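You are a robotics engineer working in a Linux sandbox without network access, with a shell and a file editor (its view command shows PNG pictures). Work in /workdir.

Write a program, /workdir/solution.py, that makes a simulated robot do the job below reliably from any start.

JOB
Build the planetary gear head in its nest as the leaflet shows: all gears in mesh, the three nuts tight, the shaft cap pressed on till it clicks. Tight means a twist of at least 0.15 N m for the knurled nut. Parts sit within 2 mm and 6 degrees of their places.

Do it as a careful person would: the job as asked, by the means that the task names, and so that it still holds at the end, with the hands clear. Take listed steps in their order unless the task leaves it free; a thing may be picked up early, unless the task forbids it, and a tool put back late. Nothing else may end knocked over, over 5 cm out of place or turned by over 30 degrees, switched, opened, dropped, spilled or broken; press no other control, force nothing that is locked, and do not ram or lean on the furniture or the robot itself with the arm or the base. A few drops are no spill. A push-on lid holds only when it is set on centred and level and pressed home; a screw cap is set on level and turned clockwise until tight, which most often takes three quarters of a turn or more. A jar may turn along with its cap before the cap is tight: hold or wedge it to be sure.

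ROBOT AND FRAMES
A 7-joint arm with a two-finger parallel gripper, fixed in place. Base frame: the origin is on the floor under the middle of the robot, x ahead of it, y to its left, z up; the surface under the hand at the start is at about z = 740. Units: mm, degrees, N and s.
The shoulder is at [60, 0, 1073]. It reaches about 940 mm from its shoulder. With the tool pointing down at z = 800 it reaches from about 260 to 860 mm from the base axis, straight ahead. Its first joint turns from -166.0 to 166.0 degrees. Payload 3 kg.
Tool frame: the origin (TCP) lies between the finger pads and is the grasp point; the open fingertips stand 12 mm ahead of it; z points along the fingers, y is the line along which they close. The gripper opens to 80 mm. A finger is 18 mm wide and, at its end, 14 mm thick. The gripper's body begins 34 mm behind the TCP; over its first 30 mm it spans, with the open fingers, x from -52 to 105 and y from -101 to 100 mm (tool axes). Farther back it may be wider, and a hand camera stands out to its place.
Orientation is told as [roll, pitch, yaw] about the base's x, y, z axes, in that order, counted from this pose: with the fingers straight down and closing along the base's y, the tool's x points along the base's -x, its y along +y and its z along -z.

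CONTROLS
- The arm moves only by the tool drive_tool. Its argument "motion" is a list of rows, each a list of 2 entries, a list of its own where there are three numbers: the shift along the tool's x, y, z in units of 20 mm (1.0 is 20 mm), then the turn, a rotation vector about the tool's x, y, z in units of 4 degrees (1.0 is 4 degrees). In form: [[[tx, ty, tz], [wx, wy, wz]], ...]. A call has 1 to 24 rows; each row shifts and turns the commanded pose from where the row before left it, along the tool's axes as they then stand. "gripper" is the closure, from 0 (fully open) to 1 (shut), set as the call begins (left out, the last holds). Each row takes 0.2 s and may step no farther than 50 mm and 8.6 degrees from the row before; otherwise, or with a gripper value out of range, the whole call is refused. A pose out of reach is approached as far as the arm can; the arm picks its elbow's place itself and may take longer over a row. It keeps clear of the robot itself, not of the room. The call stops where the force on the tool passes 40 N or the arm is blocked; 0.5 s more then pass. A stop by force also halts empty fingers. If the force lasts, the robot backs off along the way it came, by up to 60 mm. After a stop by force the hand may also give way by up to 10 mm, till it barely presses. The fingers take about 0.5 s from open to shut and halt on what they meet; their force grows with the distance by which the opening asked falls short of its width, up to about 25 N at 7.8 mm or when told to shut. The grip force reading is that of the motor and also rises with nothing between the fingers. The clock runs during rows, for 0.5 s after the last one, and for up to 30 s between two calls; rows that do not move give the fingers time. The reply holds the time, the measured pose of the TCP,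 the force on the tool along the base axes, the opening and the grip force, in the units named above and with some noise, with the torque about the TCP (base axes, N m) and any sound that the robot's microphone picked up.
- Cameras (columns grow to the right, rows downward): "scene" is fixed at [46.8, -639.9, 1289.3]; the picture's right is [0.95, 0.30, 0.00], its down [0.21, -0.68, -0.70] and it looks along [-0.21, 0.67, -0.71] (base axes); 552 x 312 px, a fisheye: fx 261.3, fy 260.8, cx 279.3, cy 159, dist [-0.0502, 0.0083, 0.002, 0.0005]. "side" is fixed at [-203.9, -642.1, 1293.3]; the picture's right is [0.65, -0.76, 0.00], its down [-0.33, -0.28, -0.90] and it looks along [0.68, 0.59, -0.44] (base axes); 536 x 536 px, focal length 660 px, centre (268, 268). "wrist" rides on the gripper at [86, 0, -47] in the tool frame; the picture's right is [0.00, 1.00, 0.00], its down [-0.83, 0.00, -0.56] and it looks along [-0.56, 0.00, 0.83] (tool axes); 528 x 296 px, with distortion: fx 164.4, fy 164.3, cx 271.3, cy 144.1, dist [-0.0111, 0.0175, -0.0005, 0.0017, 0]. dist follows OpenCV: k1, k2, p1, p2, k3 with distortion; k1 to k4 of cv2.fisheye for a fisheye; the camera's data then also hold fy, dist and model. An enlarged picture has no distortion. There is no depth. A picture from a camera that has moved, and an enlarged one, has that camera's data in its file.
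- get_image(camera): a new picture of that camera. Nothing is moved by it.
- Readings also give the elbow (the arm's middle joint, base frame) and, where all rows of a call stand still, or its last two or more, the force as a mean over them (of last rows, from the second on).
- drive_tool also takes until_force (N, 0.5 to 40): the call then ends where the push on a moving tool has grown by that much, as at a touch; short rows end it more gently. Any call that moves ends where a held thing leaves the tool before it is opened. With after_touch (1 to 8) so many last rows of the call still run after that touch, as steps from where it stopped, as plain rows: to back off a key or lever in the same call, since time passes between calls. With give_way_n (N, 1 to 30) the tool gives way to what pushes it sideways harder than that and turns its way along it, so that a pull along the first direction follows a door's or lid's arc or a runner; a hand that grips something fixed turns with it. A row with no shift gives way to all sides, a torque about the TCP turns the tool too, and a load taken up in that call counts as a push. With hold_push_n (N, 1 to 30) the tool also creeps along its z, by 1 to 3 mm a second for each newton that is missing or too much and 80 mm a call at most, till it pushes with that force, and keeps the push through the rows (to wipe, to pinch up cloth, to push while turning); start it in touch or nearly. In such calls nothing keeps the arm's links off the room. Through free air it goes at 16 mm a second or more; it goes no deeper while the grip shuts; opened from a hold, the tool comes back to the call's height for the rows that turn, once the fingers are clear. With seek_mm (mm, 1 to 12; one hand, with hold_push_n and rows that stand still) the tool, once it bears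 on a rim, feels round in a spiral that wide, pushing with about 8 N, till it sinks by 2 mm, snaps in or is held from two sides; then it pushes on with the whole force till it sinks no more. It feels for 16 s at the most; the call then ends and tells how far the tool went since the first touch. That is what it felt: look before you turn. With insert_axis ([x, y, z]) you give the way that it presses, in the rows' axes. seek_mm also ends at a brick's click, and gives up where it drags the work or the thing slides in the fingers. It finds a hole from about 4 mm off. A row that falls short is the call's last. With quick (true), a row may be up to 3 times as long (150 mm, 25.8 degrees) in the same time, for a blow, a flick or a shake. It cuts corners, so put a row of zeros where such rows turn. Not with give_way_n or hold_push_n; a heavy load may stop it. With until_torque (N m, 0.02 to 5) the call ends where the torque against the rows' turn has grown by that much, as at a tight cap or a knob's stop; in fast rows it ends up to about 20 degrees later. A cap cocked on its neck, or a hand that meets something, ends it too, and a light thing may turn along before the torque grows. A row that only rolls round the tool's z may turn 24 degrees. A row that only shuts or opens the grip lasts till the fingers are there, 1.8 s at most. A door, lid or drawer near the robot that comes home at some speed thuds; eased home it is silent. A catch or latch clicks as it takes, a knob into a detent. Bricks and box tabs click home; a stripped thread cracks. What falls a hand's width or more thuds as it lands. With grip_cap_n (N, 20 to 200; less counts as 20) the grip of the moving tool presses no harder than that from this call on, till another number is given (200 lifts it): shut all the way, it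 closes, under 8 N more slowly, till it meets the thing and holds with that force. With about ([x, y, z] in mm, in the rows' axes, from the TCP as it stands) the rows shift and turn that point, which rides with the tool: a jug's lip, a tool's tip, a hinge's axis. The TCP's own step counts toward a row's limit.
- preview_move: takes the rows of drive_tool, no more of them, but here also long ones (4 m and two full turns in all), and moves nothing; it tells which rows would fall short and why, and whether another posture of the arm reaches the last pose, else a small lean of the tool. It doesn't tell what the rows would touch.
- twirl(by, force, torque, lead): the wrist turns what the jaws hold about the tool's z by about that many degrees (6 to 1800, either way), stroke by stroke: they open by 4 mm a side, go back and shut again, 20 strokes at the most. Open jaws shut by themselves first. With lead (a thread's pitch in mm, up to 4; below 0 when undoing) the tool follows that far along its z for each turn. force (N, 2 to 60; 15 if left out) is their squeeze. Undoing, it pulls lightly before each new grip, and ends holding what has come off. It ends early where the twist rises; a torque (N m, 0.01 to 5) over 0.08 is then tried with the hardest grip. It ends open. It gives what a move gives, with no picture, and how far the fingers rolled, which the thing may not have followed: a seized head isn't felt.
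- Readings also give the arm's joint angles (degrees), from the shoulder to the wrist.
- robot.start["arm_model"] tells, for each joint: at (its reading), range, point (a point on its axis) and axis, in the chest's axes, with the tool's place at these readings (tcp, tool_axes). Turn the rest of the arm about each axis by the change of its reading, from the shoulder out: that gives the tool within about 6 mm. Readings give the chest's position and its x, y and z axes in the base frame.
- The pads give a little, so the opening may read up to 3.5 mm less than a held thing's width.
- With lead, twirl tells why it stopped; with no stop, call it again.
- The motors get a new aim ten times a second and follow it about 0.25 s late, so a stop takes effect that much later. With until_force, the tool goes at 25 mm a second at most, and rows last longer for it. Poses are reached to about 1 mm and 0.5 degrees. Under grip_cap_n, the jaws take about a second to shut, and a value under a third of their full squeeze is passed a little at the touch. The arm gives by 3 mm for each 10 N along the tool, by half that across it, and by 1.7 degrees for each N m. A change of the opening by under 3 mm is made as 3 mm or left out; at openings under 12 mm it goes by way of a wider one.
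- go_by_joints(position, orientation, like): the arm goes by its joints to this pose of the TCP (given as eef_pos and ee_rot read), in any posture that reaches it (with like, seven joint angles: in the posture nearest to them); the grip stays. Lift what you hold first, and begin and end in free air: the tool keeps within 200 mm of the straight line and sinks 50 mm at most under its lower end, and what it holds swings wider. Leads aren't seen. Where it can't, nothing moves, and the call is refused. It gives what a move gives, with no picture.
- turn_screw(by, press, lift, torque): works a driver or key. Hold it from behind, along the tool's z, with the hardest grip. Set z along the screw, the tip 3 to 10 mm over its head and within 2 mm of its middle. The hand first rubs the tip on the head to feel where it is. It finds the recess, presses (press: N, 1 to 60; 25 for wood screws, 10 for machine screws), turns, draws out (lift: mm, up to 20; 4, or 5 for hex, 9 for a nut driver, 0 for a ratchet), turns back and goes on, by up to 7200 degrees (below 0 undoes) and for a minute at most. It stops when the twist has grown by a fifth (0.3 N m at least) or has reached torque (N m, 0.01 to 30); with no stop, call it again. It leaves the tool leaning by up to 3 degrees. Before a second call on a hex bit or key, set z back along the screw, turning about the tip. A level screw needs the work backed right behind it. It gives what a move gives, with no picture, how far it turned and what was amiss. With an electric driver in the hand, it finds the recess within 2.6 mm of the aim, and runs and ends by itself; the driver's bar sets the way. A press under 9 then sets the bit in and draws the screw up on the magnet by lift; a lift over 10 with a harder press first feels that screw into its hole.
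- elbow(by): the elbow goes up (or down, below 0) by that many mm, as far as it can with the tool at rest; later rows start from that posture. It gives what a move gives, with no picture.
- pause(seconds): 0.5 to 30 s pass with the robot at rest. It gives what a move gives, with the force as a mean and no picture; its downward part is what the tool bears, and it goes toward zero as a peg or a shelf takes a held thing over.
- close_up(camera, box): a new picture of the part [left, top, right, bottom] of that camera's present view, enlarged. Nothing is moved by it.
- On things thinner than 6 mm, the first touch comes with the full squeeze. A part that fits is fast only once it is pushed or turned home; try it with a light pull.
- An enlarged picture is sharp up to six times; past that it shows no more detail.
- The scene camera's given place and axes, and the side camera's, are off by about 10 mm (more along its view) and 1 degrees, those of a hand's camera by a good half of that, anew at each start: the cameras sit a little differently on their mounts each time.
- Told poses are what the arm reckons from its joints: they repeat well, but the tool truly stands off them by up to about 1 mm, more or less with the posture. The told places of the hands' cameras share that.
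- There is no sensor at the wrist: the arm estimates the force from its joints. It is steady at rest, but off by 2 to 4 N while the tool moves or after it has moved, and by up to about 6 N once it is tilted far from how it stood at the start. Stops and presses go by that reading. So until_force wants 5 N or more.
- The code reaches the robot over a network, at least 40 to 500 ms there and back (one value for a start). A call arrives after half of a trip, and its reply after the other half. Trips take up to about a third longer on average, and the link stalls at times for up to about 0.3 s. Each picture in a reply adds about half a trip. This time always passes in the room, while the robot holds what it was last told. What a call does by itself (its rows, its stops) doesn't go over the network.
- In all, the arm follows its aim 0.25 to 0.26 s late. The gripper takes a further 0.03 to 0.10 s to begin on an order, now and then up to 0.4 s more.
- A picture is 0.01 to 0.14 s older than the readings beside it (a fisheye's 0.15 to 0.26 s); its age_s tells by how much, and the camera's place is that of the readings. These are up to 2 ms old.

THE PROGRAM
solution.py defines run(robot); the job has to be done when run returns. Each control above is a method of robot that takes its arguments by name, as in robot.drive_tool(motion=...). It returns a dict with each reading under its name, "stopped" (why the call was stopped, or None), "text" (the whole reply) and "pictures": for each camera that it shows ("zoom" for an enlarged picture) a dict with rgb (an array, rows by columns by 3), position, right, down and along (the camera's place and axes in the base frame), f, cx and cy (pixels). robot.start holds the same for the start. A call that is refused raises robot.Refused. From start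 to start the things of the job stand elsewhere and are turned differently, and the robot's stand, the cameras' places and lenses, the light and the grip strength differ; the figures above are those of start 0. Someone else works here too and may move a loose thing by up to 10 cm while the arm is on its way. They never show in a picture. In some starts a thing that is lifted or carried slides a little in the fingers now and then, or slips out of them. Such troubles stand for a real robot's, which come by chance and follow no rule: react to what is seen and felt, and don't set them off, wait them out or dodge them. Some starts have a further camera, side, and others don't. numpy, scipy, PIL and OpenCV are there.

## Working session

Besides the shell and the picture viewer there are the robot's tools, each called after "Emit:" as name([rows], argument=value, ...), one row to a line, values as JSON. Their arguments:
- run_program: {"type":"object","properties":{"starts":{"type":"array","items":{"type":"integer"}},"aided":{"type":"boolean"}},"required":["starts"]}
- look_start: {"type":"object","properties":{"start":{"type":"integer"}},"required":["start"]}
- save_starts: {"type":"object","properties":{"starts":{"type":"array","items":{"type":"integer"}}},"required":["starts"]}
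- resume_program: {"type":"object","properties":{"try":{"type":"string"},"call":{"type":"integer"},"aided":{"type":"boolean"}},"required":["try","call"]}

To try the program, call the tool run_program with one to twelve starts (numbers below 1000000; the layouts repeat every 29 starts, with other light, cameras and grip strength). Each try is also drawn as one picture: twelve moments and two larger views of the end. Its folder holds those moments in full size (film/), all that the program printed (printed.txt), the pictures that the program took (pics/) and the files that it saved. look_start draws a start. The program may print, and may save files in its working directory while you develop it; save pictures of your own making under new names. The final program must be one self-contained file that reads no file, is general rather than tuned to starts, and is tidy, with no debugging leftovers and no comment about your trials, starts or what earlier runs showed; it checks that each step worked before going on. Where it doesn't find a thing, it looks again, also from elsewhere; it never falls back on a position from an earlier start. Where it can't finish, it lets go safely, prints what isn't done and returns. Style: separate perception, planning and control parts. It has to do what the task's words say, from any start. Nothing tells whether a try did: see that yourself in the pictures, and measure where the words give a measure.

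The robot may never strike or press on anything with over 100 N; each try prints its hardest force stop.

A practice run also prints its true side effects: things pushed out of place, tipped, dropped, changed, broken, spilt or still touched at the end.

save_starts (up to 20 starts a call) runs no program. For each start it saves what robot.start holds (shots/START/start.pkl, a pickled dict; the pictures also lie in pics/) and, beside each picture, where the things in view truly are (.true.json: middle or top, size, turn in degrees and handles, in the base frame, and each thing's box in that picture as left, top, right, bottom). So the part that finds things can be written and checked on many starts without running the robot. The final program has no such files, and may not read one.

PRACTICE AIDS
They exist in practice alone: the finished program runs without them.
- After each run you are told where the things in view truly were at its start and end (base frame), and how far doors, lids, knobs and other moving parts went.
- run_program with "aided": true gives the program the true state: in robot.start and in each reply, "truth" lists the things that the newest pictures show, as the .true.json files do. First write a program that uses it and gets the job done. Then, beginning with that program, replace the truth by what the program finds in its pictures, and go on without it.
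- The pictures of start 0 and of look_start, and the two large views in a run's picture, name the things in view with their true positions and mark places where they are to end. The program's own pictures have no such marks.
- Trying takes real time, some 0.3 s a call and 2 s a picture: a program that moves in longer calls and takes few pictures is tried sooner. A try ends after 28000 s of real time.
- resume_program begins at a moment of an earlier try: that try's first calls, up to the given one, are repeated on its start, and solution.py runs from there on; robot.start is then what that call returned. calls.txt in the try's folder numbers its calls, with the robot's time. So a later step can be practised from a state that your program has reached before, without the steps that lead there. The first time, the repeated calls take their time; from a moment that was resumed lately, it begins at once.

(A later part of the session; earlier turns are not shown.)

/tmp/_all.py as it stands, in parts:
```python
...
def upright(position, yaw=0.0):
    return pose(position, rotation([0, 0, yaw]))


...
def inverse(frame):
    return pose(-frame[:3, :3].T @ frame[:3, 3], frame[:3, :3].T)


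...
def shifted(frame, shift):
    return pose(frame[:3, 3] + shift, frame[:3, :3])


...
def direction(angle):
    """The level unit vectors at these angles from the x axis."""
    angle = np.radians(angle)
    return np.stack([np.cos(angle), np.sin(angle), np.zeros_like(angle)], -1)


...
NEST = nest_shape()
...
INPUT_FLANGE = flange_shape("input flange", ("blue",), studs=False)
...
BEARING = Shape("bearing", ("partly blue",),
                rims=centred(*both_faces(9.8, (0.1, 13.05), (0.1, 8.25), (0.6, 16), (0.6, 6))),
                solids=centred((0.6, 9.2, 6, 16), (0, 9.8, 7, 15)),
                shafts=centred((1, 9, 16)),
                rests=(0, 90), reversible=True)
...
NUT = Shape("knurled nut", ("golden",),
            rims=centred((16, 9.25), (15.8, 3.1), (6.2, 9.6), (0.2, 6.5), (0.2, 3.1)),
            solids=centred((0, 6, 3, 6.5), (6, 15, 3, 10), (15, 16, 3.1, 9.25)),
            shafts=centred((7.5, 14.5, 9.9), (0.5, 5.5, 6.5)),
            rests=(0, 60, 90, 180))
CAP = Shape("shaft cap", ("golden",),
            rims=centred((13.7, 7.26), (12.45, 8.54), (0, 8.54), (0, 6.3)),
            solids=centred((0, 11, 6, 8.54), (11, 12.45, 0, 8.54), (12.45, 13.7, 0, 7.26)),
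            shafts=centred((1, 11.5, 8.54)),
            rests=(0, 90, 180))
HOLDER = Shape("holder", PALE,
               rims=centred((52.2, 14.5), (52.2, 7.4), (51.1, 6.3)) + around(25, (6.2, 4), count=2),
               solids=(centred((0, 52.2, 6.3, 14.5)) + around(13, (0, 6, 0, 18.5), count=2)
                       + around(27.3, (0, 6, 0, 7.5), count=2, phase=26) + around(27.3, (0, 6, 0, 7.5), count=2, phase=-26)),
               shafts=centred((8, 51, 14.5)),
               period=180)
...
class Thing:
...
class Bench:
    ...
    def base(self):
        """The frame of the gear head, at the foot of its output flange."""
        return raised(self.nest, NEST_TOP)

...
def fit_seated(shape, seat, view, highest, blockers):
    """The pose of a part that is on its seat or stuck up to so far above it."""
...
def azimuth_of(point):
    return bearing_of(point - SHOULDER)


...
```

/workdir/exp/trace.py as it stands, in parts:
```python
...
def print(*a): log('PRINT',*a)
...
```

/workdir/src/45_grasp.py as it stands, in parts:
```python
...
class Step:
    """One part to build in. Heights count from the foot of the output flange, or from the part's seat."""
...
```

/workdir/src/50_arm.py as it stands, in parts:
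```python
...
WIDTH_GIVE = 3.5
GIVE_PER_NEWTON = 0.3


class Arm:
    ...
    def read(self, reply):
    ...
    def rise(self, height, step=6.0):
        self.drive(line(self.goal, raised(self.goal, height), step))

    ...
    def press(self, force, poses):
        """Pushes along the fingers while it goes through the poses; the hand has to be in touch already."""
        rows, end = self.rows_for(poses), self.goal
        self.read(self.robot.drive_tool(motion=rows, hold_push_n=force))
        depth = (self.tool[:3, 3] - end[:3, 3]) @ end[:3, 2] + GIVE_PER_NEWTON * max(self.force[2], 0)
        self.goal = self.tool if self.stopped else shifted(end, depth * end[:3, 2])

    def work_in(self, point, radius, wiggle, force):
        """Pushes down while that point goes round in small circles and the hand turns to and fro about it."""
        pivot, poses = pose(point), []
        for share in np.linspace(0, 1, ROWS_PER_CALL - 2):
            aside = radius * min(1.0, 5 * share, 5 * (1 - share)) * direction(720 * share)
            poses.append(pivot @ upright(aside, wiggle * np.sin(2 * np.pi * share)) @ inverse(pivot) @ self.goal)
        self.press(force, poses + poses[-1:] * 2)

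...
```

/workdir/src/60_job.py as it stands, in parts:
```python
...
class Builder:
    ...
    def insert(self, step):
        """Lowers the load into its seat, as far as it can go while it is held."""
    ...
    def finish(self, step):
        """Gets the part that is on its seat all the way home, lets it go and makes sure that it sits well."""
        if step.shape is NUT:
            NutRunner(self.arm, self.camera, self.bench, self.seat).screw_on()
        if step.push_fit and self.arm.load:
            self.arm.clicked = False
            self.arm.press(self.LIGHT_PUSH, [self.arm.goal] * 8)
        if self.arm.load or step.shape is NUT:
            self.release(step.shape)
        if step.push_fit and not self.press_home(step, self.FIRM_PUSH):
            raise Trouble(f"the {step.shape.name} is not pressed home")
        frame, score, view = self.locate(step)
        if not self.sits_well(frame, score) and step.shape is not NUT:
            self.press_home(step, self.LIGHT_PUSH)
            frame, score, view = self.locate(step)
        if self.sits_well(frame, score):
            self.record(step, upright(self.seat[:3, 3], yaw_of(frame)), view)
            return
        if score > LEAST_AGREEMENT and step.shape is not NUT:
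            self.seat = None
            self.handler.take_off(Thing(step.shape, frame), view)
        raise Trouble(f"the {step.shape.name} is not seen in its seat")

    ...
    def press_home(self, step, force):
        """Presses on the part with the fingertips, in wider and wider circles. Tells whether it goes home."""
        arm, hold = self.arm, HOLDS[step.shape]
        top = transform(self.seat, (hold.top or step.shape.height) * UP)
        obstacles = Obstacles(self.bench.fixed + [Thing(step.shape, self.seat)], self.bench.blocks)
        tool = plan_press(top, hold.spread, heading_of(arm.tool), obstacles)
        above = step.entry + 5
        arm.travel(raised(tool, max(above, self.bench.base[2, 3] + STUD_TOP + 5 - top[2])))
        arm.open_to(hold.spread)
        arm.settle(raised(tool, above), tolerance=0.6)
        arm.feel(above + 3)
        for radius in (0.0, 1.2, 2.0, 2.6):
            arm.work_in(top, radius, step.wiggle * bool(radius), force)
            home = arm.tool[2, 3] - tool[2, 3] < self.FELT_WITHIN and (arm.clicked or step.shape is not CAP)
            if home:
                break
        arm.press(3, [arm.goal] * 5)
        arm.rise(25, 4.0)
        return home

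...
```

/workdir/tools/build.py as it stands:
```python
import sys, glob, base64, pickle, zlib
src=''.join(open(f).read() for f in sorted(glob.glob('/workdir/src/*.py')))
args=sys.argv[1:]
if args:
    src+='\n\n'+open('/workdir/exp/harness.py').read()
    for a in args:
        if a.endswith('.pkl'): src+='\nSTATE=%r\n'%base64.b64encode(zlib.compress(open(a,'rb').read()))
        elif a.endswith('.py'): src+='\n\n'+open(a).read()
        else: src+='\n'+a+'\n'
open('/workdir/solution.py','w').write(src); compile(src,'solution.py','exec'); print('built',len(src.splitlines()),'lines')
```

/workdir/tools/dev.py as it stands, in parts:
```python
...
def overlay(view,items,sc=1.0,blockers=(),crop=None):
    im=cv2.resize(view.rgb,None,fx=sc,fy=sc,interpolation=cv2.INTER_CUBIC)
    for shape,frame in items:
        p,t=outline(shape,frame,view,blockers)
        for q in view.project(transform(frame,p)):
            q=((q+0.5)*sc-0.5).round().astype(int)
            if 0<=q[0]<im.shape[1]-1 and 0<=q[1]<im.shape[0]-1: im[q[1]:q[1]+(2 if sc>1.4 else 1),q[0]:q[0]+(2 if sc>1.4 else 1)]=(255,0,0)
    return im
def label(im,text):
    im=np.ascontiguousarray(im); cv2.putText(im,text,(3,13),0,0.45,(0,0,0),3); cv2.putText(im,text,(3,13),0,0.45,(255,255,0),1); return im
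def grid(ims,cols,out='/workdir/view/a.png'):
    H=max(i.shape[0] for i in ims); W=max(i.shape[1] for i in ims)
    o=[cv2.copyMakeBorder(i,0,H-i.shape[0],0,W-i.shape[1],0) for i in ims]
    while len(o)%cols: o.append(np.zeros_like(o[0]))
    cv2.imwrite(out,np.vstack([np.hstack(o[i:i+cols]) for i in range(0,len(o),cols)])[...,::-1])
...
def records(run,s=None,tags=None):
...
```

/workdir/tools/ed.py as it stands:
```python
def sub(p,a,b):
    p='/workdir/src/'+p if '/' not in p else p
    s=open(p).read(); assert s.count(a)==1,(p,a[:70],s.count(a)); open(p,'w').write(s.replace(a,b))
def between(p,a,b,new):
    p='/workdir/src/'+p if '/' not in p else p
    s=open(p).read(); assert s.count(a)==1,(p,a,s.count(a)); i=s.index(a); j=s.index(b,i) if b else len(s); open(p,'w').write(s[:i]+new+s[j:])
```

```bash
cd /workdir; ls shots/3 shots/3/pics; head -c 900 shots/3/pics/000_wrist.true.json; echo; sed -n 236,277p src/45_grasp.py; for s in 64 67 72 77; do grep "seated bearing\|seated shaft\|seated input pinion" runs/036_start$s/out.txt | tail -4; done; cat exp/harness.py | head -60
```

```text
shots/3:
pics
start.pkl

shots/3/pics:
000_scene.json
000_scene.png
000_scene.true.json
000_side.json
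000_side.png
000_side.true.json
000_wrist.json
000_wrist.png
000_wrist.true.json
{"time_s": 0.0, "things": [{"name": "output flange", "centre": [438.0, 513.0, 776.0], "size": [90.0, 92.0, 72.0], "yaw": 171.0, "tilt": 0, "foot_top_z": [740.0, 812.0], "box": [404, 85, 481, 135]}, {"name": "gear head bearing", "centre": [321.0, 443.0, 745.0], "size": [32.0, 32.0, 10.0], "yaw": 105.0, "tilt": 0, "foot_top_z": [740.0, 750.0], "box": [420, 38, 444, 58]}, {"name": "gear head bearing", "centre": [90.0, 809.0, 745.0], "size": [32.0, 32.0, 10.0], "yaw": 44.0, "tilt": 0, "foot_top_z": [740.0, 750.0]}, {"name": "output carrier", "centre": [160.0, 482.0, 772.0], "size": [56.0, 56.0, 64.0], "yaw": 102.0, "tilt": 0, "foot_top_z": [740.0, 804.0]}, {"name": "stage carrier", "centre": [235.0, 405.0, 755.0], "size": [56.0, 56.0, 29.0], "yaw": -76.0, "tilt": 0, "foot_top_z": [740.0, 769.0], "box": [422, -18, 468, 8]}, {"name": "tall ring gear", "centre": [171.0, 640.0, 755.0], "size": [
class Step:
    """One part to build in. Heights count from the foot of the output flange, or from the part's seat."""
    shape: Shape
    height: float        # of its seat
    entry: float         # it first meets the gear head so far above its seat
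    rest: float = 0.0    # it stops so far above its seat until it is pressed or turned home
    wiggle: float = 3.0  # it may be turned by so much either way to find its way in
    place: int = 0       # which of three pins or studs it goes on
    push_fit: bool = False


STEPS = [
    Step(OUTPUT_FLANGE, 0.0, 6.0, wiggle=1.5),
    Step(BEARING, 11.0, 7.0, rest=5.5, wiggle=0, push_fit=True),
    Step(OUTPUT_CARRIER, -25.0, 46.0, wiggle=0),
    Step(TALL_RING, 8.0, 64.5, wiggle=1.5),
    *(Step(STEEL_PLANET, 27.3, 11.7, wiggle=8, place=pin) for pin in range(3)),
    Step(STAGE_CARRIER, 27.3, 12.0, wiggle=14),
    Step(SHORT_RING, 39.0, 33.5, wiggle=1.5),
    *(Step(NYLON_PLANET, 44.9, 13.1, wiggle=8, place=pin) for pin in range(3)),
    Step(PINION, 44.8, 12.1, wiggle=16),
    Step(INPUT_FLANGE, 58.0, 34.0, wiggle=1.5),
    *(Step(NUT, 66.0, 6.5, rest=5.0, wiggle=0, place=stud) for stud in range(3)),
    Step(BEARING, 69.0, 23.0, rest=19.7, wiggle=0, push_fit=True),
    Step(CAP, 80.9, 11.4, rest=10.0, wiggle=0, push_fit=True),
]


def seats_of(step, base, pins):
    """All poses in which the step's part is rightly seated; `pins` is the pose of the top carrier's pins."""
    shape, place = step.shape, np.zeros(3)
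    if shape in (STEEL_PLANET, NYLON_PLANET):
        pins = inverse(base) @ pins
        angle = wrap(yaw_of(pins), 120) + 120 * step.place
        place = (pins[:3, 3] + PIN_CIRCLE * direction(angle)) * [1, 1, 0]
        yaws = angle * (1 - RING_TEETH / PLANET_TEETH) + np.arange(0, 360, shape.period)
    elif shape in (OUTPUT_CARRIER, STAGE_CARRIER):
        yaws = [stud + turn for stud in (0, 120, 240) for turn in (0, -4, 4, -8, 8)]
    else:
        place = STUD_CIRCLE * direction(120 * step.place) if shape is NUT else place
        yaws = range(0, 360, shape.period or 5)
    return [base @ upright(place + step.height * UP, yaw) for yaw in yaws]
  seated bearing [-0.25 0.19 0.59] yaw 0.0 tilt 0.3 score 0.83
  seated input pinion [-0.08 -0.38 -1.31] yaw -0.0 tilt 0.2 score 0.93
  seated bearing [0.28 0.03 0.04] yaw -0.0 tilt 0.1 score 0.86
  seated shaft cap [0.36 0.03 1.61] yaw 0.0 tilt 0.1 score 0.89
  seated bearing [-0.51 0.46 1.08] yaw -0.0 tilt 0.2 score 0.83
  seated input pinion [0.39 -0.21 -0.53] yaw 0.0 tilt 0.3 score 0.89
  seated bearing [-0.11 -0.14 0.21] yaw -0.0 tilt 0.2 score 0.87
  seated shaft cap [0.15 -0.04 1.61] yaw -0.0 tilt 0.3 score 0.88
  seated bearing [0.91 -0.18 6.20] yaw -0.0 tilt 0.7 score 0.91
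  seated bearing [0.43 -0.03 7.84] yaw 0.0 tilt 0.6 score 0.63
  seated bearing [0.32 0.26 0.39] yaw 0.0 tilt 0.5 score 0.85
  seated shaft cap [1.14 -0.16 1.86] yaw 0.0 tilt 0.5 score 0.64
  seated bearing [0.60 0.44 0.41] yaw -0.0 tilt 0.1 score 0.84
  seated input pinion [-0.32 -0.10 -1.62] yaw -0.0 tilt 0.1 score 0.87
  seated bearing [-0.40 0.03 0.25] yaw 0.0 tilt 0.1 score 0.89
  seated shaft cap [-0.06 0.15 1.46] yaw -0.0 tilt 0.1 score 0.88
import pickle, base64, zlib, time, traceback, json
np.set_printoptions(precision=2,suppress=True,linewidth=200)
STATE=None; CALL0=0; TORQUE=False
_out=None
def log(*a):
    global _out
    if _out is None: _out=open('out.txt','w')
    _out.write(' '.join(str(x) for x in a)+'\n'); _out.flush()
def describe(f): return '[%.2f %.2f %.2f] yaw %.1f tilt %.1f'%(*f[:3,3],yaw_of(f),tilt_of(f))
class Spy:
    def __init__(s,robot): s._r=robot; s.n=CALL0; s.start=robot.start; s.Refused=robot.Refused
    def __getattr__(s,name):
        fn=getattr(s._r,name)
        def call(**kw):
            r=fn(**kw); s.n+=1; s.last=r
            if 'eef_pos' in r:
                k={a:b for a,b in kw.items() if a!='motion'}
                extra=[l for l in r['text'].split('\n') if l.split(':')[0] not in ('t','eef_pos','ee_rot','force','mean force','wrist_torque','grip_width','grip_force','joint angles','elbow','chest position','chest axes','stops so far') and not l.startswith('joints allow')]
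                extra=[l.replace('the force on the tool changed by as much as was asked; the call ended there','TOUCH')[:230] for l in extra]
                log(('   #' if k or extra else '    .')+('%d %s n%d %s t%.0f %s %s F%s w%.1f g%.0f J3=%.0f J7=%.0f '%(s.n,name[:5],len(kw.get('motion',[])),' '.join('%s=%.3g'%(a[:5],b) if np.isscalar(b) else a for a,b in k.items()),r['t'],r['eef_pos'],r['ee_rot'],[round(x) for x in r.get('mean force',r['force'])],r['grip_width'],r['grip_force'],r['joint angles'][2],r['joint angles'][6])).replace(',','')+('Tz=%.2f '%r['wrist_torque'][2] if TORQUE else '')+' | '.join(extra))
            return r
        return call
def overlay(view,items,sc=1.0,blockers=()):
    im=cv2.resize(view.rgb,None,fx=sc,fy=sc,interpolation=cv2.INTER_CUBIC)
    for shape,frame in items:
        p,t=outline(shape,frame,view,blockers)
        for q in (view.project(transform(frame,p)) if len(p) else []):
            q=((q+0.5)*sc-0.5).round().astype(int)
            if 0<=q[0]<im.shape[1]-1 and 0<=q[1]<im.shape[0]-1: im[q[1]:q[1]+1,q[0]:q[0]+2]=(255,0,0)
    return im
_shots=[0]
def shot(name,view,items=(),blockers=()):
    im=overlay(view,items,1.0,blockers); _shots[0]+=1; text='%d %s'%(_shots[0],name)
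    cv2.putText(im,text,(3,13),0,0.45,(0,0,0),3); cv2.putText(im,text,(3,13),0,0.45,(255,255,0),1)
    cv2.imwrite('s%03d.jpg'%_shots[0],im[...,::-1],[1,93]); log('  shot',text)
```

```bash
cd /workdir; cat tools/dev.py; grep -n "def fit_seated" -A28 src/*.py | cut -d- -f3- | cut -c1-200; grep -n "def fit_seated" src/*
```

```text
import glob, json, pickle, os, sys, time
src=''.join(open(f).read() for f in sorted(glob.glob('/workdir/src/*.py')))
open('/tmp/_all.py','w').write(src)
exec(compile(src,'/tmp/_all.py','exec'))
np.set_printoptions(precision=2,suppress=True,linewidth=170)
def old_view(e,mount=np.zeros(6)):
    return View(e[1],pose(e[2],e[3]),e[5] if len(e)>5 else 80,mount)
def overlay(view,items,sc=1.0,blockers=(),crop=None):
    im=cv2.resize(view.rgb,None,fx=sc,fy=sc,interpolation=cv2.INTER_CUBIC)
    for shape,frame in items:
        p,t=outline(shape,frame,view,blockers)
        for q in view.project(transform(frame,p)):
            q=((q+0.5)*sc-0.5).round().astype(int)
            if 0<=q[0]<im.shape[1]-1 and 0<=q[1]<im.shape[0]-1: im[q[1]:q[1]+(2 if sc>1.4 else 1),q[0]:q[0]+(2 if sc>1.4 else 1)]=(255,0,0)
    return im
def label(im,text):
    im=np.ascontiguousarray(im); cv2.putText(im,text,(3,13),0,0.45,(0,0,0),3); cv2.putText(im,text,(3,13),0,0.45,(255,255,0),1); return im
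def grid(ims,cols,out='/workdir/view/a.png'):
    H=max(i.shape[0] for i in ims); W=max(i.shape[1] for i in ims)
    o=[cv2.copyMakeBorder(i,0,H-i.shape[0],0,W-i.shape[1],0) for i in ims]
    while len(o)%cols: o.append(np.zeros_like(o[0]))
    cv2.imwrite(out,np.vstack([np.hstack(o[i:i+cols]) for i in range(0,len(o),cols)])[...,::-1])
def describe(f): return '[%.2f %.2f %.2f] yaw %.1f tilt %.1f'%(*f[:3,3],yaw_of(f),tilt_of(f))
def load(run,s):
    state,rec=pickle.load(open('/workdir/runs/%03d_start%d/rec.pkl'%(run,s),'rb'))
    mount=state['mount'] if state else np.zeros(6)
    return state,[(tag,View(dict(rgb=rgb,**p),tool,op,mount),extra) for tag,rgb,p,tool,op,extra in rec]

SHAPES={s.name:s for s in list(globals().values()) if isinstance(s,Shape)}
class Rec: pass
def records(run,s=None,tags=None):
    d=glob.glob('/workdir/runs/%03d_start%s'%(run,'*' if s is None else s))[0]
    with open(d+'/rec.pkl','rb') as f:
        while True:
            try: tag,shot,views,extra,b=pickle.load(f)
            except EOFError: return
            if tags and tag not in tags: continue
            r=Rec(); r.tag,r.shot,r.extra,r.mat,r.dir=tag,shot,extra,b['mat'],d
            r.views=[View(dict(rgb=cv2.imdecode(np.frombuffer(v[0],np.uint8),1),**v[1]),v[2],v[3],v[4]) for v in views]; r.mount=views[0][4]
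            T=lambda L:[Thing(SHAPES[n],f) for n,f in L]
            blocks=[]
            for n,o in b['blocks']:
                k=Block.__new__(Block); k.normals,k.offsets=n,o; blocks.append(k)
            r.bench=Bench(b['table'],b['nest'],blocks,T(b['fixed']),T(b['loose']),[SHAPES[n] for n in b['wanted']])
            yield r
def cropped(view,items,pts,sc=3,blockers=()):
    im=overlay(view,items,sc,blockers); q=view.project(pts)*sc
    lo=np.maximum(q.min(0),0).astype(int); hi=q.max(0).astype(int)
    return im[lo[1]:hi[1],lo[0]:hi[0]]
src/27_identify.py:190:def fit_seated(shape, seat, view, highest, blockers):
    """The pose of a part that is on its seat or stuck up to so far above it."""
    turns = range(-20, 21, 2) if shape in (OUTPUT_CARRIER, STAGE_CARRIER) else [0]
    guesses = [seat @ upright([0, 0, 0], turn) for turn in turns]
    fits = []
    for heights in (np.arange(-1.5, 1.6, 0.3), np.arange(2, highest, 0.3)):
        for _, frame in search(shape, guesses, view, heights[:, None] * UP, 0.3, blockers)[:1]:
            frame = refine(shape, frame, [view], [0.4, 0.4, 1.5, 1, 1, 2 * shape.keyed], blockers=blockers)
            fits.append((agreement(shape, frame, [view], blockers), frame))
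    score, frame = max(fits, key=lambda fit: fit[0], default=(0.0, seat))
    return frame, score
src/27_identify.py:190:def fit_seated(shape, seat, view, highest, blockers):
```

```bash
cd /workdir; cat > /tmp/t.py <<'EOF'
exec(open('/workdir/tools/dev.py').read())
ims=[]
for run,s in [(36,64),(36,67),(36,72),(36,77),(34,17),(35,21)]:
    rs=list(records(run,s,['seated']))
    caps=[r for r in rs if r.extra[0]=='shaft cap']
    if not caps: continue
    r=caps[-1]; v=r.views[0]; base=r.bench.base
    seat=base@upright([0,0,69]); 
    bl=[t for t in r.bench.fixed if t.shape not in (NEST,HOLDER,BEARING)]+[Thing(CAP,r.extra[1])]
    f,sc=fit_seated(BEARING,seat,v,4,bl)
    f2,sc2=fit_seated(INPUT_FLANGE,base@upright([0,0,58]),v,2.1,[t for t in bl if t.shape is not INPUT_FLANGE])
    fc,_=fit_seated(CAP,r.extra[1],v,5,[])
    print(run,s,'bearing',(inverse(seat)@f)[:3,3],sc,'flange',(inverse(base)@f2)[:3,3],sc2,'cap',(inverse(r.extra[1])@fc)[:3,3])
    ims.append(label(overlay(v,[(BEARING,seat),(CAP,r.extra[1])],1.2,bl[:-1]),'%d'%s))
grid(ims,2)
EOF
python3 /tmp/t.py
```

```text
36 64 bearing [0.16 0.04 0.93] 0.8961670994758606 flange [ 0.29 -0.19 58.33] 0.6610062122344971 cap [0.36 0.03 1.61]
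36 67 bearing [-0.1   0.06  0.73] 0.8842975497245789 flange [ 0.1  -0.02 58.11] 0.6283023357391357 cap [ 0.16 -0.02  1.53]
36 72 bearing [ 0.8  -0.59  1.15] 0.827369749546051 flange [ 0.43 -0.49 58.53] 0.5114985108375549 cap [ 1.14 -0.16  1.86]
36 77 bearing [-0.25  0.14  0.84] 0.861444890499115 flange [-0.16 -0.09 58.34] 0.6939615607261658 cap [-0.06  0.15  1.46]
34 17 bearing [-0.03  0.03  0.98] 0.8900133967399597 flange [ 0.2  -0.03 58.1 ] 0.6026349067687988 cap [ 0.1  -0.11  1.58]
```

View /workdir/view/a.png

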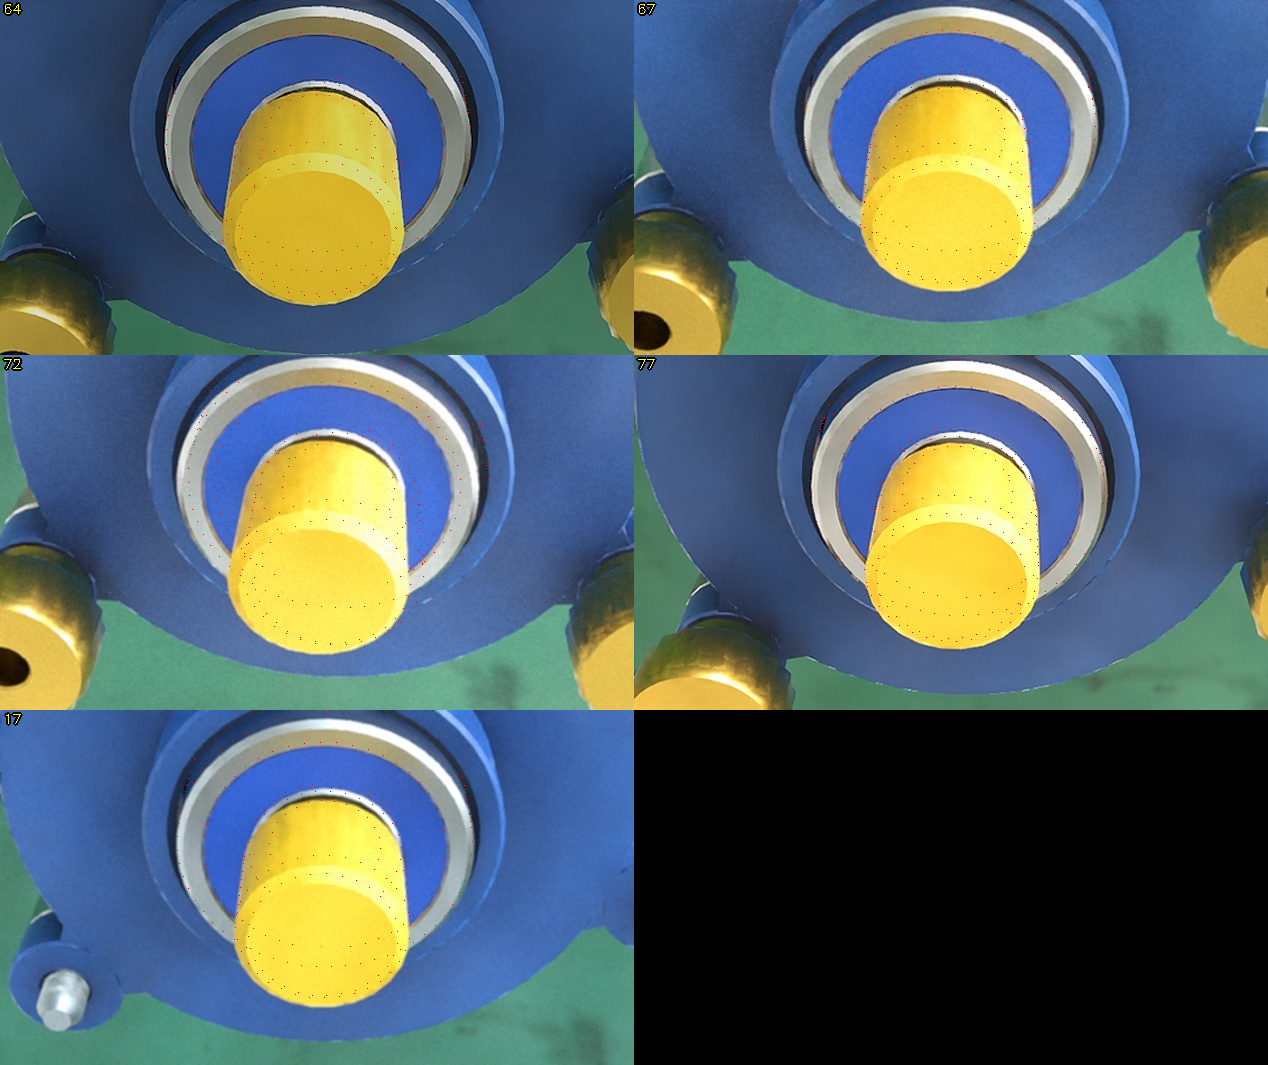

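```bash
cd /workdir; cat > /tmp/e.py <<'EOF'
import sys; sys.path.insert(0,'tools')
from ed import *
sub('50_arm.py','GIVE_PER_NEWTON = 0.3\n','GIVE_PER_NEWTON, DRIFT_PER_NEWTON = 0.3, 0.07\n')
sub('50_arm.py','''    def work_in(self, point''','''    def bear_down(self, force, rows):
        """Changes the push to that force and keeps it straight: under load the arm drifts away from its shoulder."""
        drift = DRIFT_PER_NEWTON * (force - max(self.force[2], 0)) * direction(azimuth_of(self.goal[:3, 3]))
        self.press(force, [shifted(self.goal, -drift * min(1.0, (row + 1) / 4)) for row in range(rows)])

    def work_in(self, point''')
sub('60_job.py','self.arm.press(self.LIGHT_PUSH, [self.arm.goal] * 8)','self.arm.bear_down(self.LIGHT_PUSH, 8)')
between('60_job.py','        for radius in (0.0, 1.2, 2.0, 2.6):','        arm.rise(25, 4.0)','''        arm.bear_down(force, 22)
        for radius in (1.2, 2.0, 2.6, None):
            home = arm.tool[2, 3] - tool[2, 3] < self.FELT_WITHIN and (arm.clicked or step.shape is not CAP)
            if home or not radius:
                break
            arm.work_in(top, radius, step.wiggle, force)
        arm.bear_down(3, 5)
''')
sub('45_grasp.py','Step(NUT, 66.0, 6.5, rest=5.0,','Step(NUT, 66.0, 6.5, rest=6.0,')
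EOF
python3 /tmp/e.py; for d in runs/0[123]*; do n=$(grep -c "^> pick" $d/out.txt 2>/dev/null); k=$(grep -c "PRINT.*slipped" $d/out.txt 2>/dev/null); [ "${n:-0}" -gt 3 ] && echo -n "${d#runs/0}:$k/$n  "; done; echo; grep -h "PRINT.*slipped" runs/*/out.txt | sort | uniq -c
```

```text
27_start0:0/4  28_start0:1/4  28_start21:0/12  28_start7:1/13  29_start13:0/9  29_start17:0/8  29_start21:1/9  30_start17:0/18  30_start21:3/25  30_start4:0/27  30_start7:1/20  31_start0:1/8  31_start1:0/8  31_start17:0/17  31_start21:1/21  31_start3:2/7  31_start5:0/9  31_start6:0/7  31_start9:0/7  32_start21:1/5  33_start21:0/4  36_start64:0/20  36_start67:0/20  36_start72:0/20  36_start77:0/20  
      1 PRINT Stopped the bearing slipped out of the fingers
      1 PRINT the bearing slipped out of the fingers; trying again
      5 PRINT the knurled nut slipped out of the fingers; trying again
      1 PRINT the nylon planet gear slipped out of the fingers and fell into its place
      1 PRINT the output carrier slipped out of the fingers; trying again
      1 PRINT the short ring gear slipped out of the fingers; trying again
      1 PRINT the steel planet gear slipped out of the fingers; trying again
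      2 PRINT the tall ring gear slipped out of the fingers; trying again
```

```bash
cd /workdir; cat src/27_identify.py src/25_find.py
```

```text
LEAST_LIKENESS, LEAST_AGREEMENT, PLAIN_AGREEMENT = 0.24, 0.25, 0.55


def resting_pose(shape, tilt, yaw, point):
    """The shape at rest on a level surface, with its middle over the point."""
    axes = rotation([0, 0, yaw]) @ tilted(tilt)
    return pose(point - axes[:, 2] * shape.height / 2 * [1, 1, 0] - shape.lowest(axes) * UP, axes)


def resting_poses(shape, tilt, point):
    """The ways in which the shape rests at that tilt that look different."""
    if 0 < tilt < 180:
        yaws = range(0, 180 if shape.reversible else 360, 15 if shape.radius < 30 else 10)
    else:
        yaws = range(0, shape.period, 8) if shape.keyed else [0]
    return [resting_pose(shape, tilt, yaw, point) for yaw in yaws]


def best_cover(shape, frames, view, evidence):
    """Shifts each pose to where its outline covers the most of the evidence.
    Gives (pixels covered, pose) for each, best first."""
    shrink = min(1.0, 12 / (shape.radius + shape.height / 2) / view.scale_at(frames[0][:3, 3]))
    small = cv2.resize(evidence, None, fx=shrink, fy=shrink, interpolation=cv2.INTER_AREA)
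    results = []
    for frame in frames:
        thing = Thing(shape, frame)
        corner = view.project(thing.middle) * shrink - 24
        stamp = paint(np.zeros((49, 49), np.uint8), thing, lambda points: view.project(points) * shrink - corner)
        sums = cv2.filter2D(small, -1, stamp.astype(np.float32), borderType=cv2.BORDER_CONSTANT)
        pixel = (np.array(np.unravel_index(sums.argmax(), sums.shape)[::-1]) + 0.5) / shrink - 0.5
        results.append((sums.max() / shrink ** 2, shifted(frame, view.ground(pixel, thing.middle[2]) - thing.middle)))
    return sorted(results, key=lambda result: -result[0])


def spins_of(shape, frame):
    """The pose, turned about the shape's own axis to all angles that look different."""
    return [frame @ upright([0, 0, 0], spin) for spin in (range(0, shape.period, 5) if shape.keyed else [0])]


def lies_tilted(frame):
    return 10 < tilt_of(frame) < 170


def fit_resting(shape, guesses, view, reach, blockers=()):
    """The resting pose near one of the guesses that lies best on the view's edges."""
    found = search(shape, guesses, view, shift_grid(reach, min(0.8, reach / 6)), min(0.5, reach / 8), blockers)
    if not found:
        return None
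    frame, spin = found[0][1], 3 * shape.keyed
    if not lies_tilted(frame):
        return refine(shape, frame, [view], [2, 2, 0, 0, 0, spin], blockers=blockers)
    frame = refine(shape, frame, [view], [2, 2, 0, 0, 0, 8], blockers=blockers, reaches=(2, 1.5, 1, 0.7))
    return refine(shape, frame, [view], [1, 1, 1, 2, 2, spin], frame[:3, :3], blockers)


def colour_of(thing, view, mat, strange, hidden, bare):
    """The name of a thing's colour. Shiny parts mirror the mat in their flanks; matt ones do not."""
    within = silhouette(view, [thing]) & ~hidden
    around_it = silhouette(view, [thing], 14.0) & ~silhouette(view, [thing], 4.0) & bare
    if (within & (strange > 0.5)).sum() < 20:
        return None
    tints = view.tints - (np.median(view.tints[around_it], 0) if around_it.any() else mat)
    reds, blues, greens = tints[within & (strange > 0.5)].T
    if np.mean(blues - reds > 0.1) > 0.15:
        return "blue" if np.mean(blues - reds > 0.1) > 0.75 else "partly blue"
    if np.median(blues) < -0.1:
        return "golden"
    if np.median(greens) < -0.3:
        return "black"
    low, high = np.percentile(tints[within][:, 0], [15, 75])
    slant = np.degrees(np.arccos(unit(view.eye - thing.middle)[2]))
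    return "matt" if low > (0.55 + 0.0035 * slant) * high else "shiny"


def hue_mask(shape, view, mat):
    """The pixels whose hue the shape can have."""
    red, blue, _ = np.moveaxis(view.tints - mat, 2, 0)
    golden, bluish = blue < -0.12, blue - red > 0.1
    return {"golden": golden, "blue": bluish, "partly blue": ~golden}.get(shape.colours[0], ~golden & ~bluish)


def likeness(thing, view, own, hidden):
    """How well a thing's edges and outline match the picture, from 0 to 1; `own` holds the pixels that may be its."""
    within = silhouette(view, [thing]) & ~hidden
    labels, _ = ndimage.label(own & silhouette(view, [thing], 12.0))
    blob = own & np.isin(labels, np.unique(labels[within & own]))
    shared = (within & blob).sum()
    overlap = shared / max(shared + (blob & ~within).sum() + 0.35 * (within & ~blob).sum(), 1)
    return agreement(thing.shape, thing.frame, [view]) * overlap * min(1.0, 1.3 * view.shows(thing.hull()).mean())


def on_supports(shape, frames, view, nest):
    """Poses that were taken to rest on the table, slid along the line of sight to each level that is there to
    rest on: the table, the nest's plate or its disc. Gives a list of poses for each."""
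    middle = Thing(shape, frames[0]).middle
    levels = [frames]
    for height in (PLATE_TOP, NEST_TOP):
        shift = (view.eye - middle) * height / (view.eye - middle)[2]
        x, y, _ = transform(inverse(nest), middle + shift)
        if np.hypot(x, y) < NEST_RADIUS if height == NEST_TOP else max(abs(x), abs(y)) < PLATE_HALF + 3:
            levels.append([shifted(frame, shift) for frame in frames])
    return levels


def identify(view, mat, bench, patch):
    """The part that is in view about the patch, a set of points on the table, and not yet known; or None."""
    strange, hidden = unexplained(view, mat, bench, bench.fixed + bench.loose)
    bare = (strange < 0.2) & ~hidden & ~nest_pixels(view, mat, bench.nest)
    near = np.zeros(hidden.shape, np.uint8)
    cv2.fillConvexPoly(near, cv2.convexHull(np.round(view.project(patch)).astype(np.int32)), 1)
    near = cv2.distanceTransform(1 - near, cv2.DIST_L2, 3) < 25 * view.scale_at(patch.mean(0))
    options = []
    for shape in dict.fromkeys(bench.wanted + [HOLDER]):
        own = (strange > 0.5) & hue_mask(shape, view, mat) & ~hidden
        evidence = np.where(own, near, -0.35 * ~hidden).astype(np.float32)
        for tilt in shape.rests:
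            covers = best_cover(shape, resting_poses(shape, tilt, patch.mean(0)), view, evidence)
            frames = [frame for _, frame in covers[:3 if 0 < tilt < 180 else 1]]
            prior = 1 if tilt == 0 else 0.72 if shape.radius < 20 else 0.85
            options.append((covers[0][0], shape, frames, own, prior))
    enough = max(30, 0.35 * max(option[0] for option in options))
    best, best_score = None, LEAST_LIKENESS
    for _, shape, frames, own, prior in [option for option in options if option[0] > enough]:
        for guesses in on_supports(shape, frames, view, bench.nest):
            frame = fit_resting(shape, [spun for guess in guesses for spun in spins_of(shape, guess)], view, 7.0)
            score = 0 if frame is None else prior * likeness(Thing(shape, frame), view, own, hidden)
            if score > best_score and colour_of(Thing(shape, frame), view, mat, strange, hidden, bare) in shape.colours:
                best, best_score = Thing(shape, frame), score
    return best


def tooth_phase(view, frame):
    """By how much a planet gear's nearest tooth is turned from the x axis of that frame."""
    angles = np.arange(0, 360, 0.5)
    points = transform(frame, 10 * direction(angles) + 11.8 * UP)
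    light = view.sample(view.tone, view.project(points)[None])[0][:, [0, 2]].sum(1)
    light -= ndimage.uniform_filter1d(light, len(angles) // PLANET_TEETH, mode="wrap")
    wave = (light * np.exp(1j * np.radians(angles * PLANET_TEETH)))[view.shows(points)].sum()
    return float(np.degrees(np.angle(wave)) / PLANET_TEETH)


def measure(thing, views, blockers):
    """The thing's pose from close views, and how well it agrees with the worst of those that show it."""
    shape, frame = thing.shape, thing.frame
    views = [view for view in views if len(outline(shape, frame, view, blockers)[0]) > 30]
    if not views:
        return frame, 0.0
    frame = search(shape, [frame], views[-1], shift_grid(3, 0.4), 0.3, blockers)[0][1]
    if lies_tilted(frame):
        freedom, axes = [2, 2, 2, 3, 3, 3 * shape.keyed], frame[:3, :3]
    else:
        freedom, axes = [2, 2, 1.5, 0, 0, 2 * shape.keyed], np.eye(3)
    frame = refine(shape, frame, views, freedom, axes, blockers, reaches=(2, 1.2, 0.7, 0.4, 0.3))
    return frame, min(agreement(shape, frame, [view], blockers) for view in views)


def fit_gripped(thing, pinch, view, blockers):
    """The pose of a thing that the fingers have just shut on, at that height of it, and drawn to their middle."""
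    pinched = transform(inverse(view.tool) @ thing.frame, pinch * UP)
    frame = shifted(thing.frame, -pinched[1] * view.tool[:3, 1])
    freedom = [1.5, 1.5, 0, 0, 0, 3 * (thing.shape.keyed or lies_tilted(frame))]
    return refine(thing.shape, frame, [view], freedom, blockers=blockers, reaches=(1.8, 1.2, 0.7, 0.4, 0.3))


def fit_held(shape, frame, view):
    """The pose of a part in the hand, which may have slid down or swung round the pads since it had this one."""
    axes, pads = view.tool[:3, :3], pose(view.tool[:3, 3] + 7 * view.tool[:3, 2], view.tool[:3, :3])
    still = refine(shape, frame, [view], [0.25, 0.5, 0.25, 0.3, 0.5, 1.0 * shape.keyed], axes)
    swings = [pads @ pose(axes=rotation([0, angle, 0])) @ inverse(pads) @ frame for angle in range(-12, 13, 2)]
    slid = search(shape, swings, view, np.arange(-10, 2.1, 0.3)[:, None] * UP, 0.3)[0][1]
    slid = refine(shape, slid, [view], [0.4, 0.5, 1.5, 0.5, 3, 1.5 * shape.keyed], axes)
    scores = [agreement(shape, option, [view]) for option in (still, slid)]
    return (slid, scores[1]) if scores[1] > scores[0] + 0.06 else (still, scores[0])


def fit_pins(pins, planets, view, blockers):
    """The pose of a carrier's pins, which may have turned; the first so many carry planet gears."""
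    shape = PINS
    for x, y, _ in PIN_CIRCLE * direction(120 * np.arange(planets)):
        shape = replace(shape, rims=shape.rims + [(x, y, *rim[2:]) for rim in STEEL_PLANET.rims],
                        solids=shape.solids + [(x, y, *solid[2:]) for solid in STEEL_PLANET.solids])
    guesses = [pins @ upright([0, 0, 0], turn) for turn in np.arange(-24, 24.1, 1.5)]
    frame = search(shape, guesses, view, shift_grid(0.6, 0.6), 0.4, blockers)[0][1]
    frame = refine(shape, shifted(frame, pins[:3, 3] - frame[:3, 3]), [view], [0.2, 0.2, 0.3, 0, 0, 2], blockers=blockers)
    return upright([*frame[:2, 3], pins[2, 3]], yaw_of(frame))


def fit_seated(shape, seat, view, highest, blockers):
    """The pose of a part that is on its seat or stuck up to so far above it."""
    turns = range(-20, 21, 2) if shape in (OUTPUT_CARRIER, STAGE_CARRIER) else [0]
    guesses = [seat @ upright([0, 0, 0], turn) for turn in turns]
    fits = []
    for heights in (np.arange(-1.5, 1.6, 0.3), np.arange(2, highest, 0.3)):
        for _, frame in search(shape, guesses, view, heights[:, None] * UP, 0.3, blockers)[:1]:
            frame = refine(shape, frame, [view], [0.4, 0.4, 1.5, 1, 1, 2 * shape.keyed], blockers=blockers)
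            fits.append((agreement(shape, frame, [view], blockers), frame))
    score, frame = max(fits, key=lambda fit: fit[0], default=(0.0, seat))
    return frame, score


# ======================================================================================
# Perception: finding the nest, the leaflet and the parts on the green mat
# ======================================================================================

def plan_grid(frame, xs, ys):
    """A grid of points in a frame's level plane; rows run along its x."""
    x, y = np.meshgrid(xs, ys, indexing="ij")
    return transform(frame, np.dstack([x, y, np.zeros_like(x)]))


def from_above(view, mask, grid):
    """A mask of the picture, laid onto the grid."""
    return (view.sample(mask.astype(np.float32), view.project(grid)) > 0.5) & view.shows(grid)


def is_blue(tints):
    return (tints[..., 1] - tints[..., 0] > 0.6) & (tints[..., 1] > 0.1)


def spot_nest(view, table):
    """The place where a disc of the nest's size is bluest, if it is mostly blue."""
    steps = np.arange(-700.0, 700.0, 4.0)
    grid = plan_grid(upright([*view.eye[:2], table + NEST_TOP]), steps, steps)
    disc = cv2.getStructuringElement(cv2.MORPH_ELLIPSE, (29, 29)).astype(np.float32)
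    share = cv2.filter2D(from_above(view, is_blue(view.tints), grid).astype(np.float32), -1, disc / disc.sum())
    if share.max() < 0.62:
        return None
    return grid[np.unravel_index(share.argmax(), share.shape)] - NEST_TOP * UP


def fit_nest(view, spot):
    guesses = [upright(spot, yaw) for yaw in range(0, 360, 5)]
    nest = search(NEST, guesses, view, shift_grid(26, 1.5), 1.3)[0][1]
    nest = refine(NEST, nest, [view], [5, 5, 8, 1, 1, 3], reaches=(3, 2, 1.5, 1, 0.7))
    return upright(nest[:3, 3], yaw_of(nest)) if agreement(NEST, nest, [view]) > 0.25 else None


def mat_colour(view, nest):
    """The mat's colour, taken from a ring round the nest."""
    distance = np.linalg.norm(view.ground(view.pixels(), nest[2, 3]) - nest[:3, 3], axis=-1)
    return np.median(view.tints[(distance > 100) & (distance < 190)], axis=0)


def off_mat(view, mat, sheen=0.0):
    """How surely each pixel shows something else than the mat, from 0 to 1."""
    red, blue, _ = np.moveaxis(view.tints - mat, 2, 0)
    return np.clip(np.maximum(red - 0.13 - 0.7 * sheen, blue - 0.22) / 0.14, 0, 1).astype(np.float32)


def find_leaflet(view, mat, nest):
    """The leaflet's stand, from the near edge of the large pale patch behind the nest."""
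    step = 2.0
    xs, ys = np.arange(110, 480, step), np.arange(-420, 420, step)
    patch = from_above(view, off_mat(view, mat) > 0.5, plan_grid(nest, xs, ys))
    patch = cv2.morphologyEx(ndimage.binary_fill_holes(patch).astype(np.uint8), cv2.MORPH_OPEN, np.ones((9, 9)))
    seen = patch.any(0)
    starts = patch[1:] > patch[:-1]
    edge = np.array([(xs[row + 1], ys[column]) for row, column in np.argwhere(starts & seen)]).reshape(-1, 2)
    best = np.zeros(len(edge), bool)
    for angle in np.arange(-30, 30.1, 0.5):
        along = edge @ direction(angle)[:2]
        counts, bins = np.histogram(along, np.arange(0, 700, 2.0))
        near = np.abs(along - bins[ndimage.uniform_filter1d(counts, 3).argmax()] - 1) < 3.5
        best = near if near.sum() > best.sum() else best
    if best.sum() * step < 200:
        return None
    slope, offset = np.polyfit(edge[best, 1], edge[best, 0], 1)
    foot = nest @ upright([offset, 0, 0], -np.degrees(np.arctan(slope)))
    ys = np.arange(-450, 450, step)
    strip = from_above(view, off_mat(view, mat) > 0.5, plan_grid(foot, np.arange(6.0, 15.0), ys)).mean(0) > 0.5
    runs, _ = ndimage.label(strip)
    ends = ys[runs == np.bincount(runs[strip]).argmax()][[0, -1]]
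    return foot @ upright([0, ends.mean(), 0]), (ends[1] - ends[0]) / 2


def paint(mask, thing, project):
    """Draws the outline of a thing, filled, into a mask."""
    def fill(points, value):
        cv2.fillConvexPoly(mask, cv2.convexHull(np.round(points * 8).astype(np.int32)), value, shift=3)

    for (*_, bore, radius), ends in zip(thing.shape.solids, thing.circles()):
        pixels = np.clip(project(ends), -2000, 3000)
        fill(pixels.reshape(-1, 2), 1)
        if bore > 20:
            middles = pixels.mean(1, keepdims=True)
            holes = (middles + (pixels - middles) * bore / radius).astype(np.float32)
            area, hole = cv2.intersectConvexConvex(*holes)
            if area > 0:
                fill(hole.reshape(-1, 2), 0)
    return mask


def silhouette(view, things, margin=0.0):
    """Where the things are in the picture, widened by so many mm."""
    covered = np.zeros(view.rgb.shape[:2], bool)
    for thing in things:
        if (thing.middle - view.eye) @ view.camera[:3, 2] > thing.shape.radius:
            mask = paint(np.zeros(covered.shape, np.uint8), thing, view.project)
            if mask.any():
                width = margin * view.scale_at(thing.middle) + (1.5 if margin else 0)
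                covered |= cv2.distanceTransform(1 - mask, cv2.DIST_L2, 3) <= width
    return covered


def nest_pixels(view, mat, nest):
    """The pixels that show the nest itself: its blue disc and its dark plate."""
    corners = (PLATE_HALF + 3) * np.sqrt(2) * direction(np.arange(45, 360, 90))
    plate = np.zeros(view.rgb.shape[:2], np.uint8)
    pixels = view.project(transform(nest, np.concatenate([corners, corners + PLATE_TOP * UP])))
    cv2.fillConvexPoly(plate, cv2.convexHull(np.round(np.clip(pixels, -2000, 3000)).astype(np.int32)), 1)
    within = silhouette(view, [Thing(NEST, nest)], 3.0) | plate.astype(bool)
    blue = ndimage.binary_dilation(is_blue(view.tints), iterations=2)
    on_mat = off_mat(view, mat) < 0.2
    dark = view.tints[..., 2] < (np.median(view.tints[on_mat][:, 2]) if on_mat.any() else mat[2]) - 0.05
    return within & (blue | dark & (view.tints[..., 1] - mat[1] > -0.2))


def sheen_of(view, mat, table):
    """How much paler than elsewhere the mat is about each pixel, where it mirrors a lamp."""
    shrink = min(1.0, 0.1 / view.scale_at(view.ground(view.pixels().mean((0, 1)), table)))
    paler = cv2.resize(view.tints[..., 0] - mat[0], None, fx=shrink, fy=shrink, interpolation=cv2.INTER_AREA)
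    paler = np.clip(ndimage.grey_opening(paler, size=11), 0, 0.18).astype(np.float32)
    return cv2.resize(paler, view.rgb.shape[1::-1], interpolation=cv2.INTER_LINEAR)


def unexplained(view, mat, bench, things):
    """For each pixel, from 0 to 1, how surely it shows something that is neither mat nor nest; and
    which pixels tell nothing, since the fingers, the leaflet, the wall or these things are there."""
    ground = view.ground(view.pixels(), bench.table)
    hidden = view.behind_fingers(ground, 2.5) | silhouette(view, [t for t in things if t.shape is not NEST], 3.0)
    for block in bench.blocks:
        hidden |= block.hides(ground, view.eye, 6.0)
    return off_mat(view, mat, sheen_of(view, mat, bench.table)) * ~nest_pixels(view, mat, bench.nest), hidden


def vanished(view, mat, bench):
    """The loose things whose places are in plain view and show only the mat."""
    strange, hidden = unexplained(view, mat, bench, bench.fixed)
    gone = []
    for thing in bench.loose:
        if view.shows(thing.hull()).all() and unit(view.eye - thing.middle)[2] > 0.65:
            within = silhouette(view, [thing])
            if within.any() and np.mean(hidden[within]) < 0.1 and np.mean(strange[within]) < 0.12:
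                gone.append(thing)
    return gone


def new_patches(view, mat, bench, widest_angle):
    """The patches of a part's size that nothing known explains, as points on the table; the largest first."""
    strange, hidden = unexplained(view, mat, bench, bench.fixed + bench.loose)
    labels, _ = ndimage.label(ndimage.binary_closing((strange > 0.5) & ~hidden, np.ones((3, 3))), np.ones((3, 3)))
    patches = []
    for index, box in enumerate(ndimage.find_objects(labels)):
        pixels = np.argwhere(labels[box] == index + 1)[:, ::-1] + [box[1].start, box[0].start]
        points = view.ground(pixels.astype(float), bench.table)
        middle = points.mean(0)
        cell = np.cross(*(view.ground(pixels.mean(0) + np.eye(2), bench.table)
                          - view.ground(pixels.mean(0), bench.table)))
        area = len(pixels) * abs(cell[2])
        angle = np.degrees(np.arccos(unit(view.eye - middle)[2]))
        whole = view.contains(pixels).all() and np.ptp(points, axis=0).max() < 330
        if whole and area > 90 and angle < widest_angle and bench.spans(middle):
            patches.append((area, points))
    return [points for _, points in sorted(patches, key=lambda patch: -patch[0])]
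```

```bash
cd /workdir; python3 tools/build.py exp/trace.py "Builder.ATTEMPTS=5" && python3 -c "import solution" && rm -rf old/src_c && cp -r src old/src_c
```

```text
built 2515 lines
```

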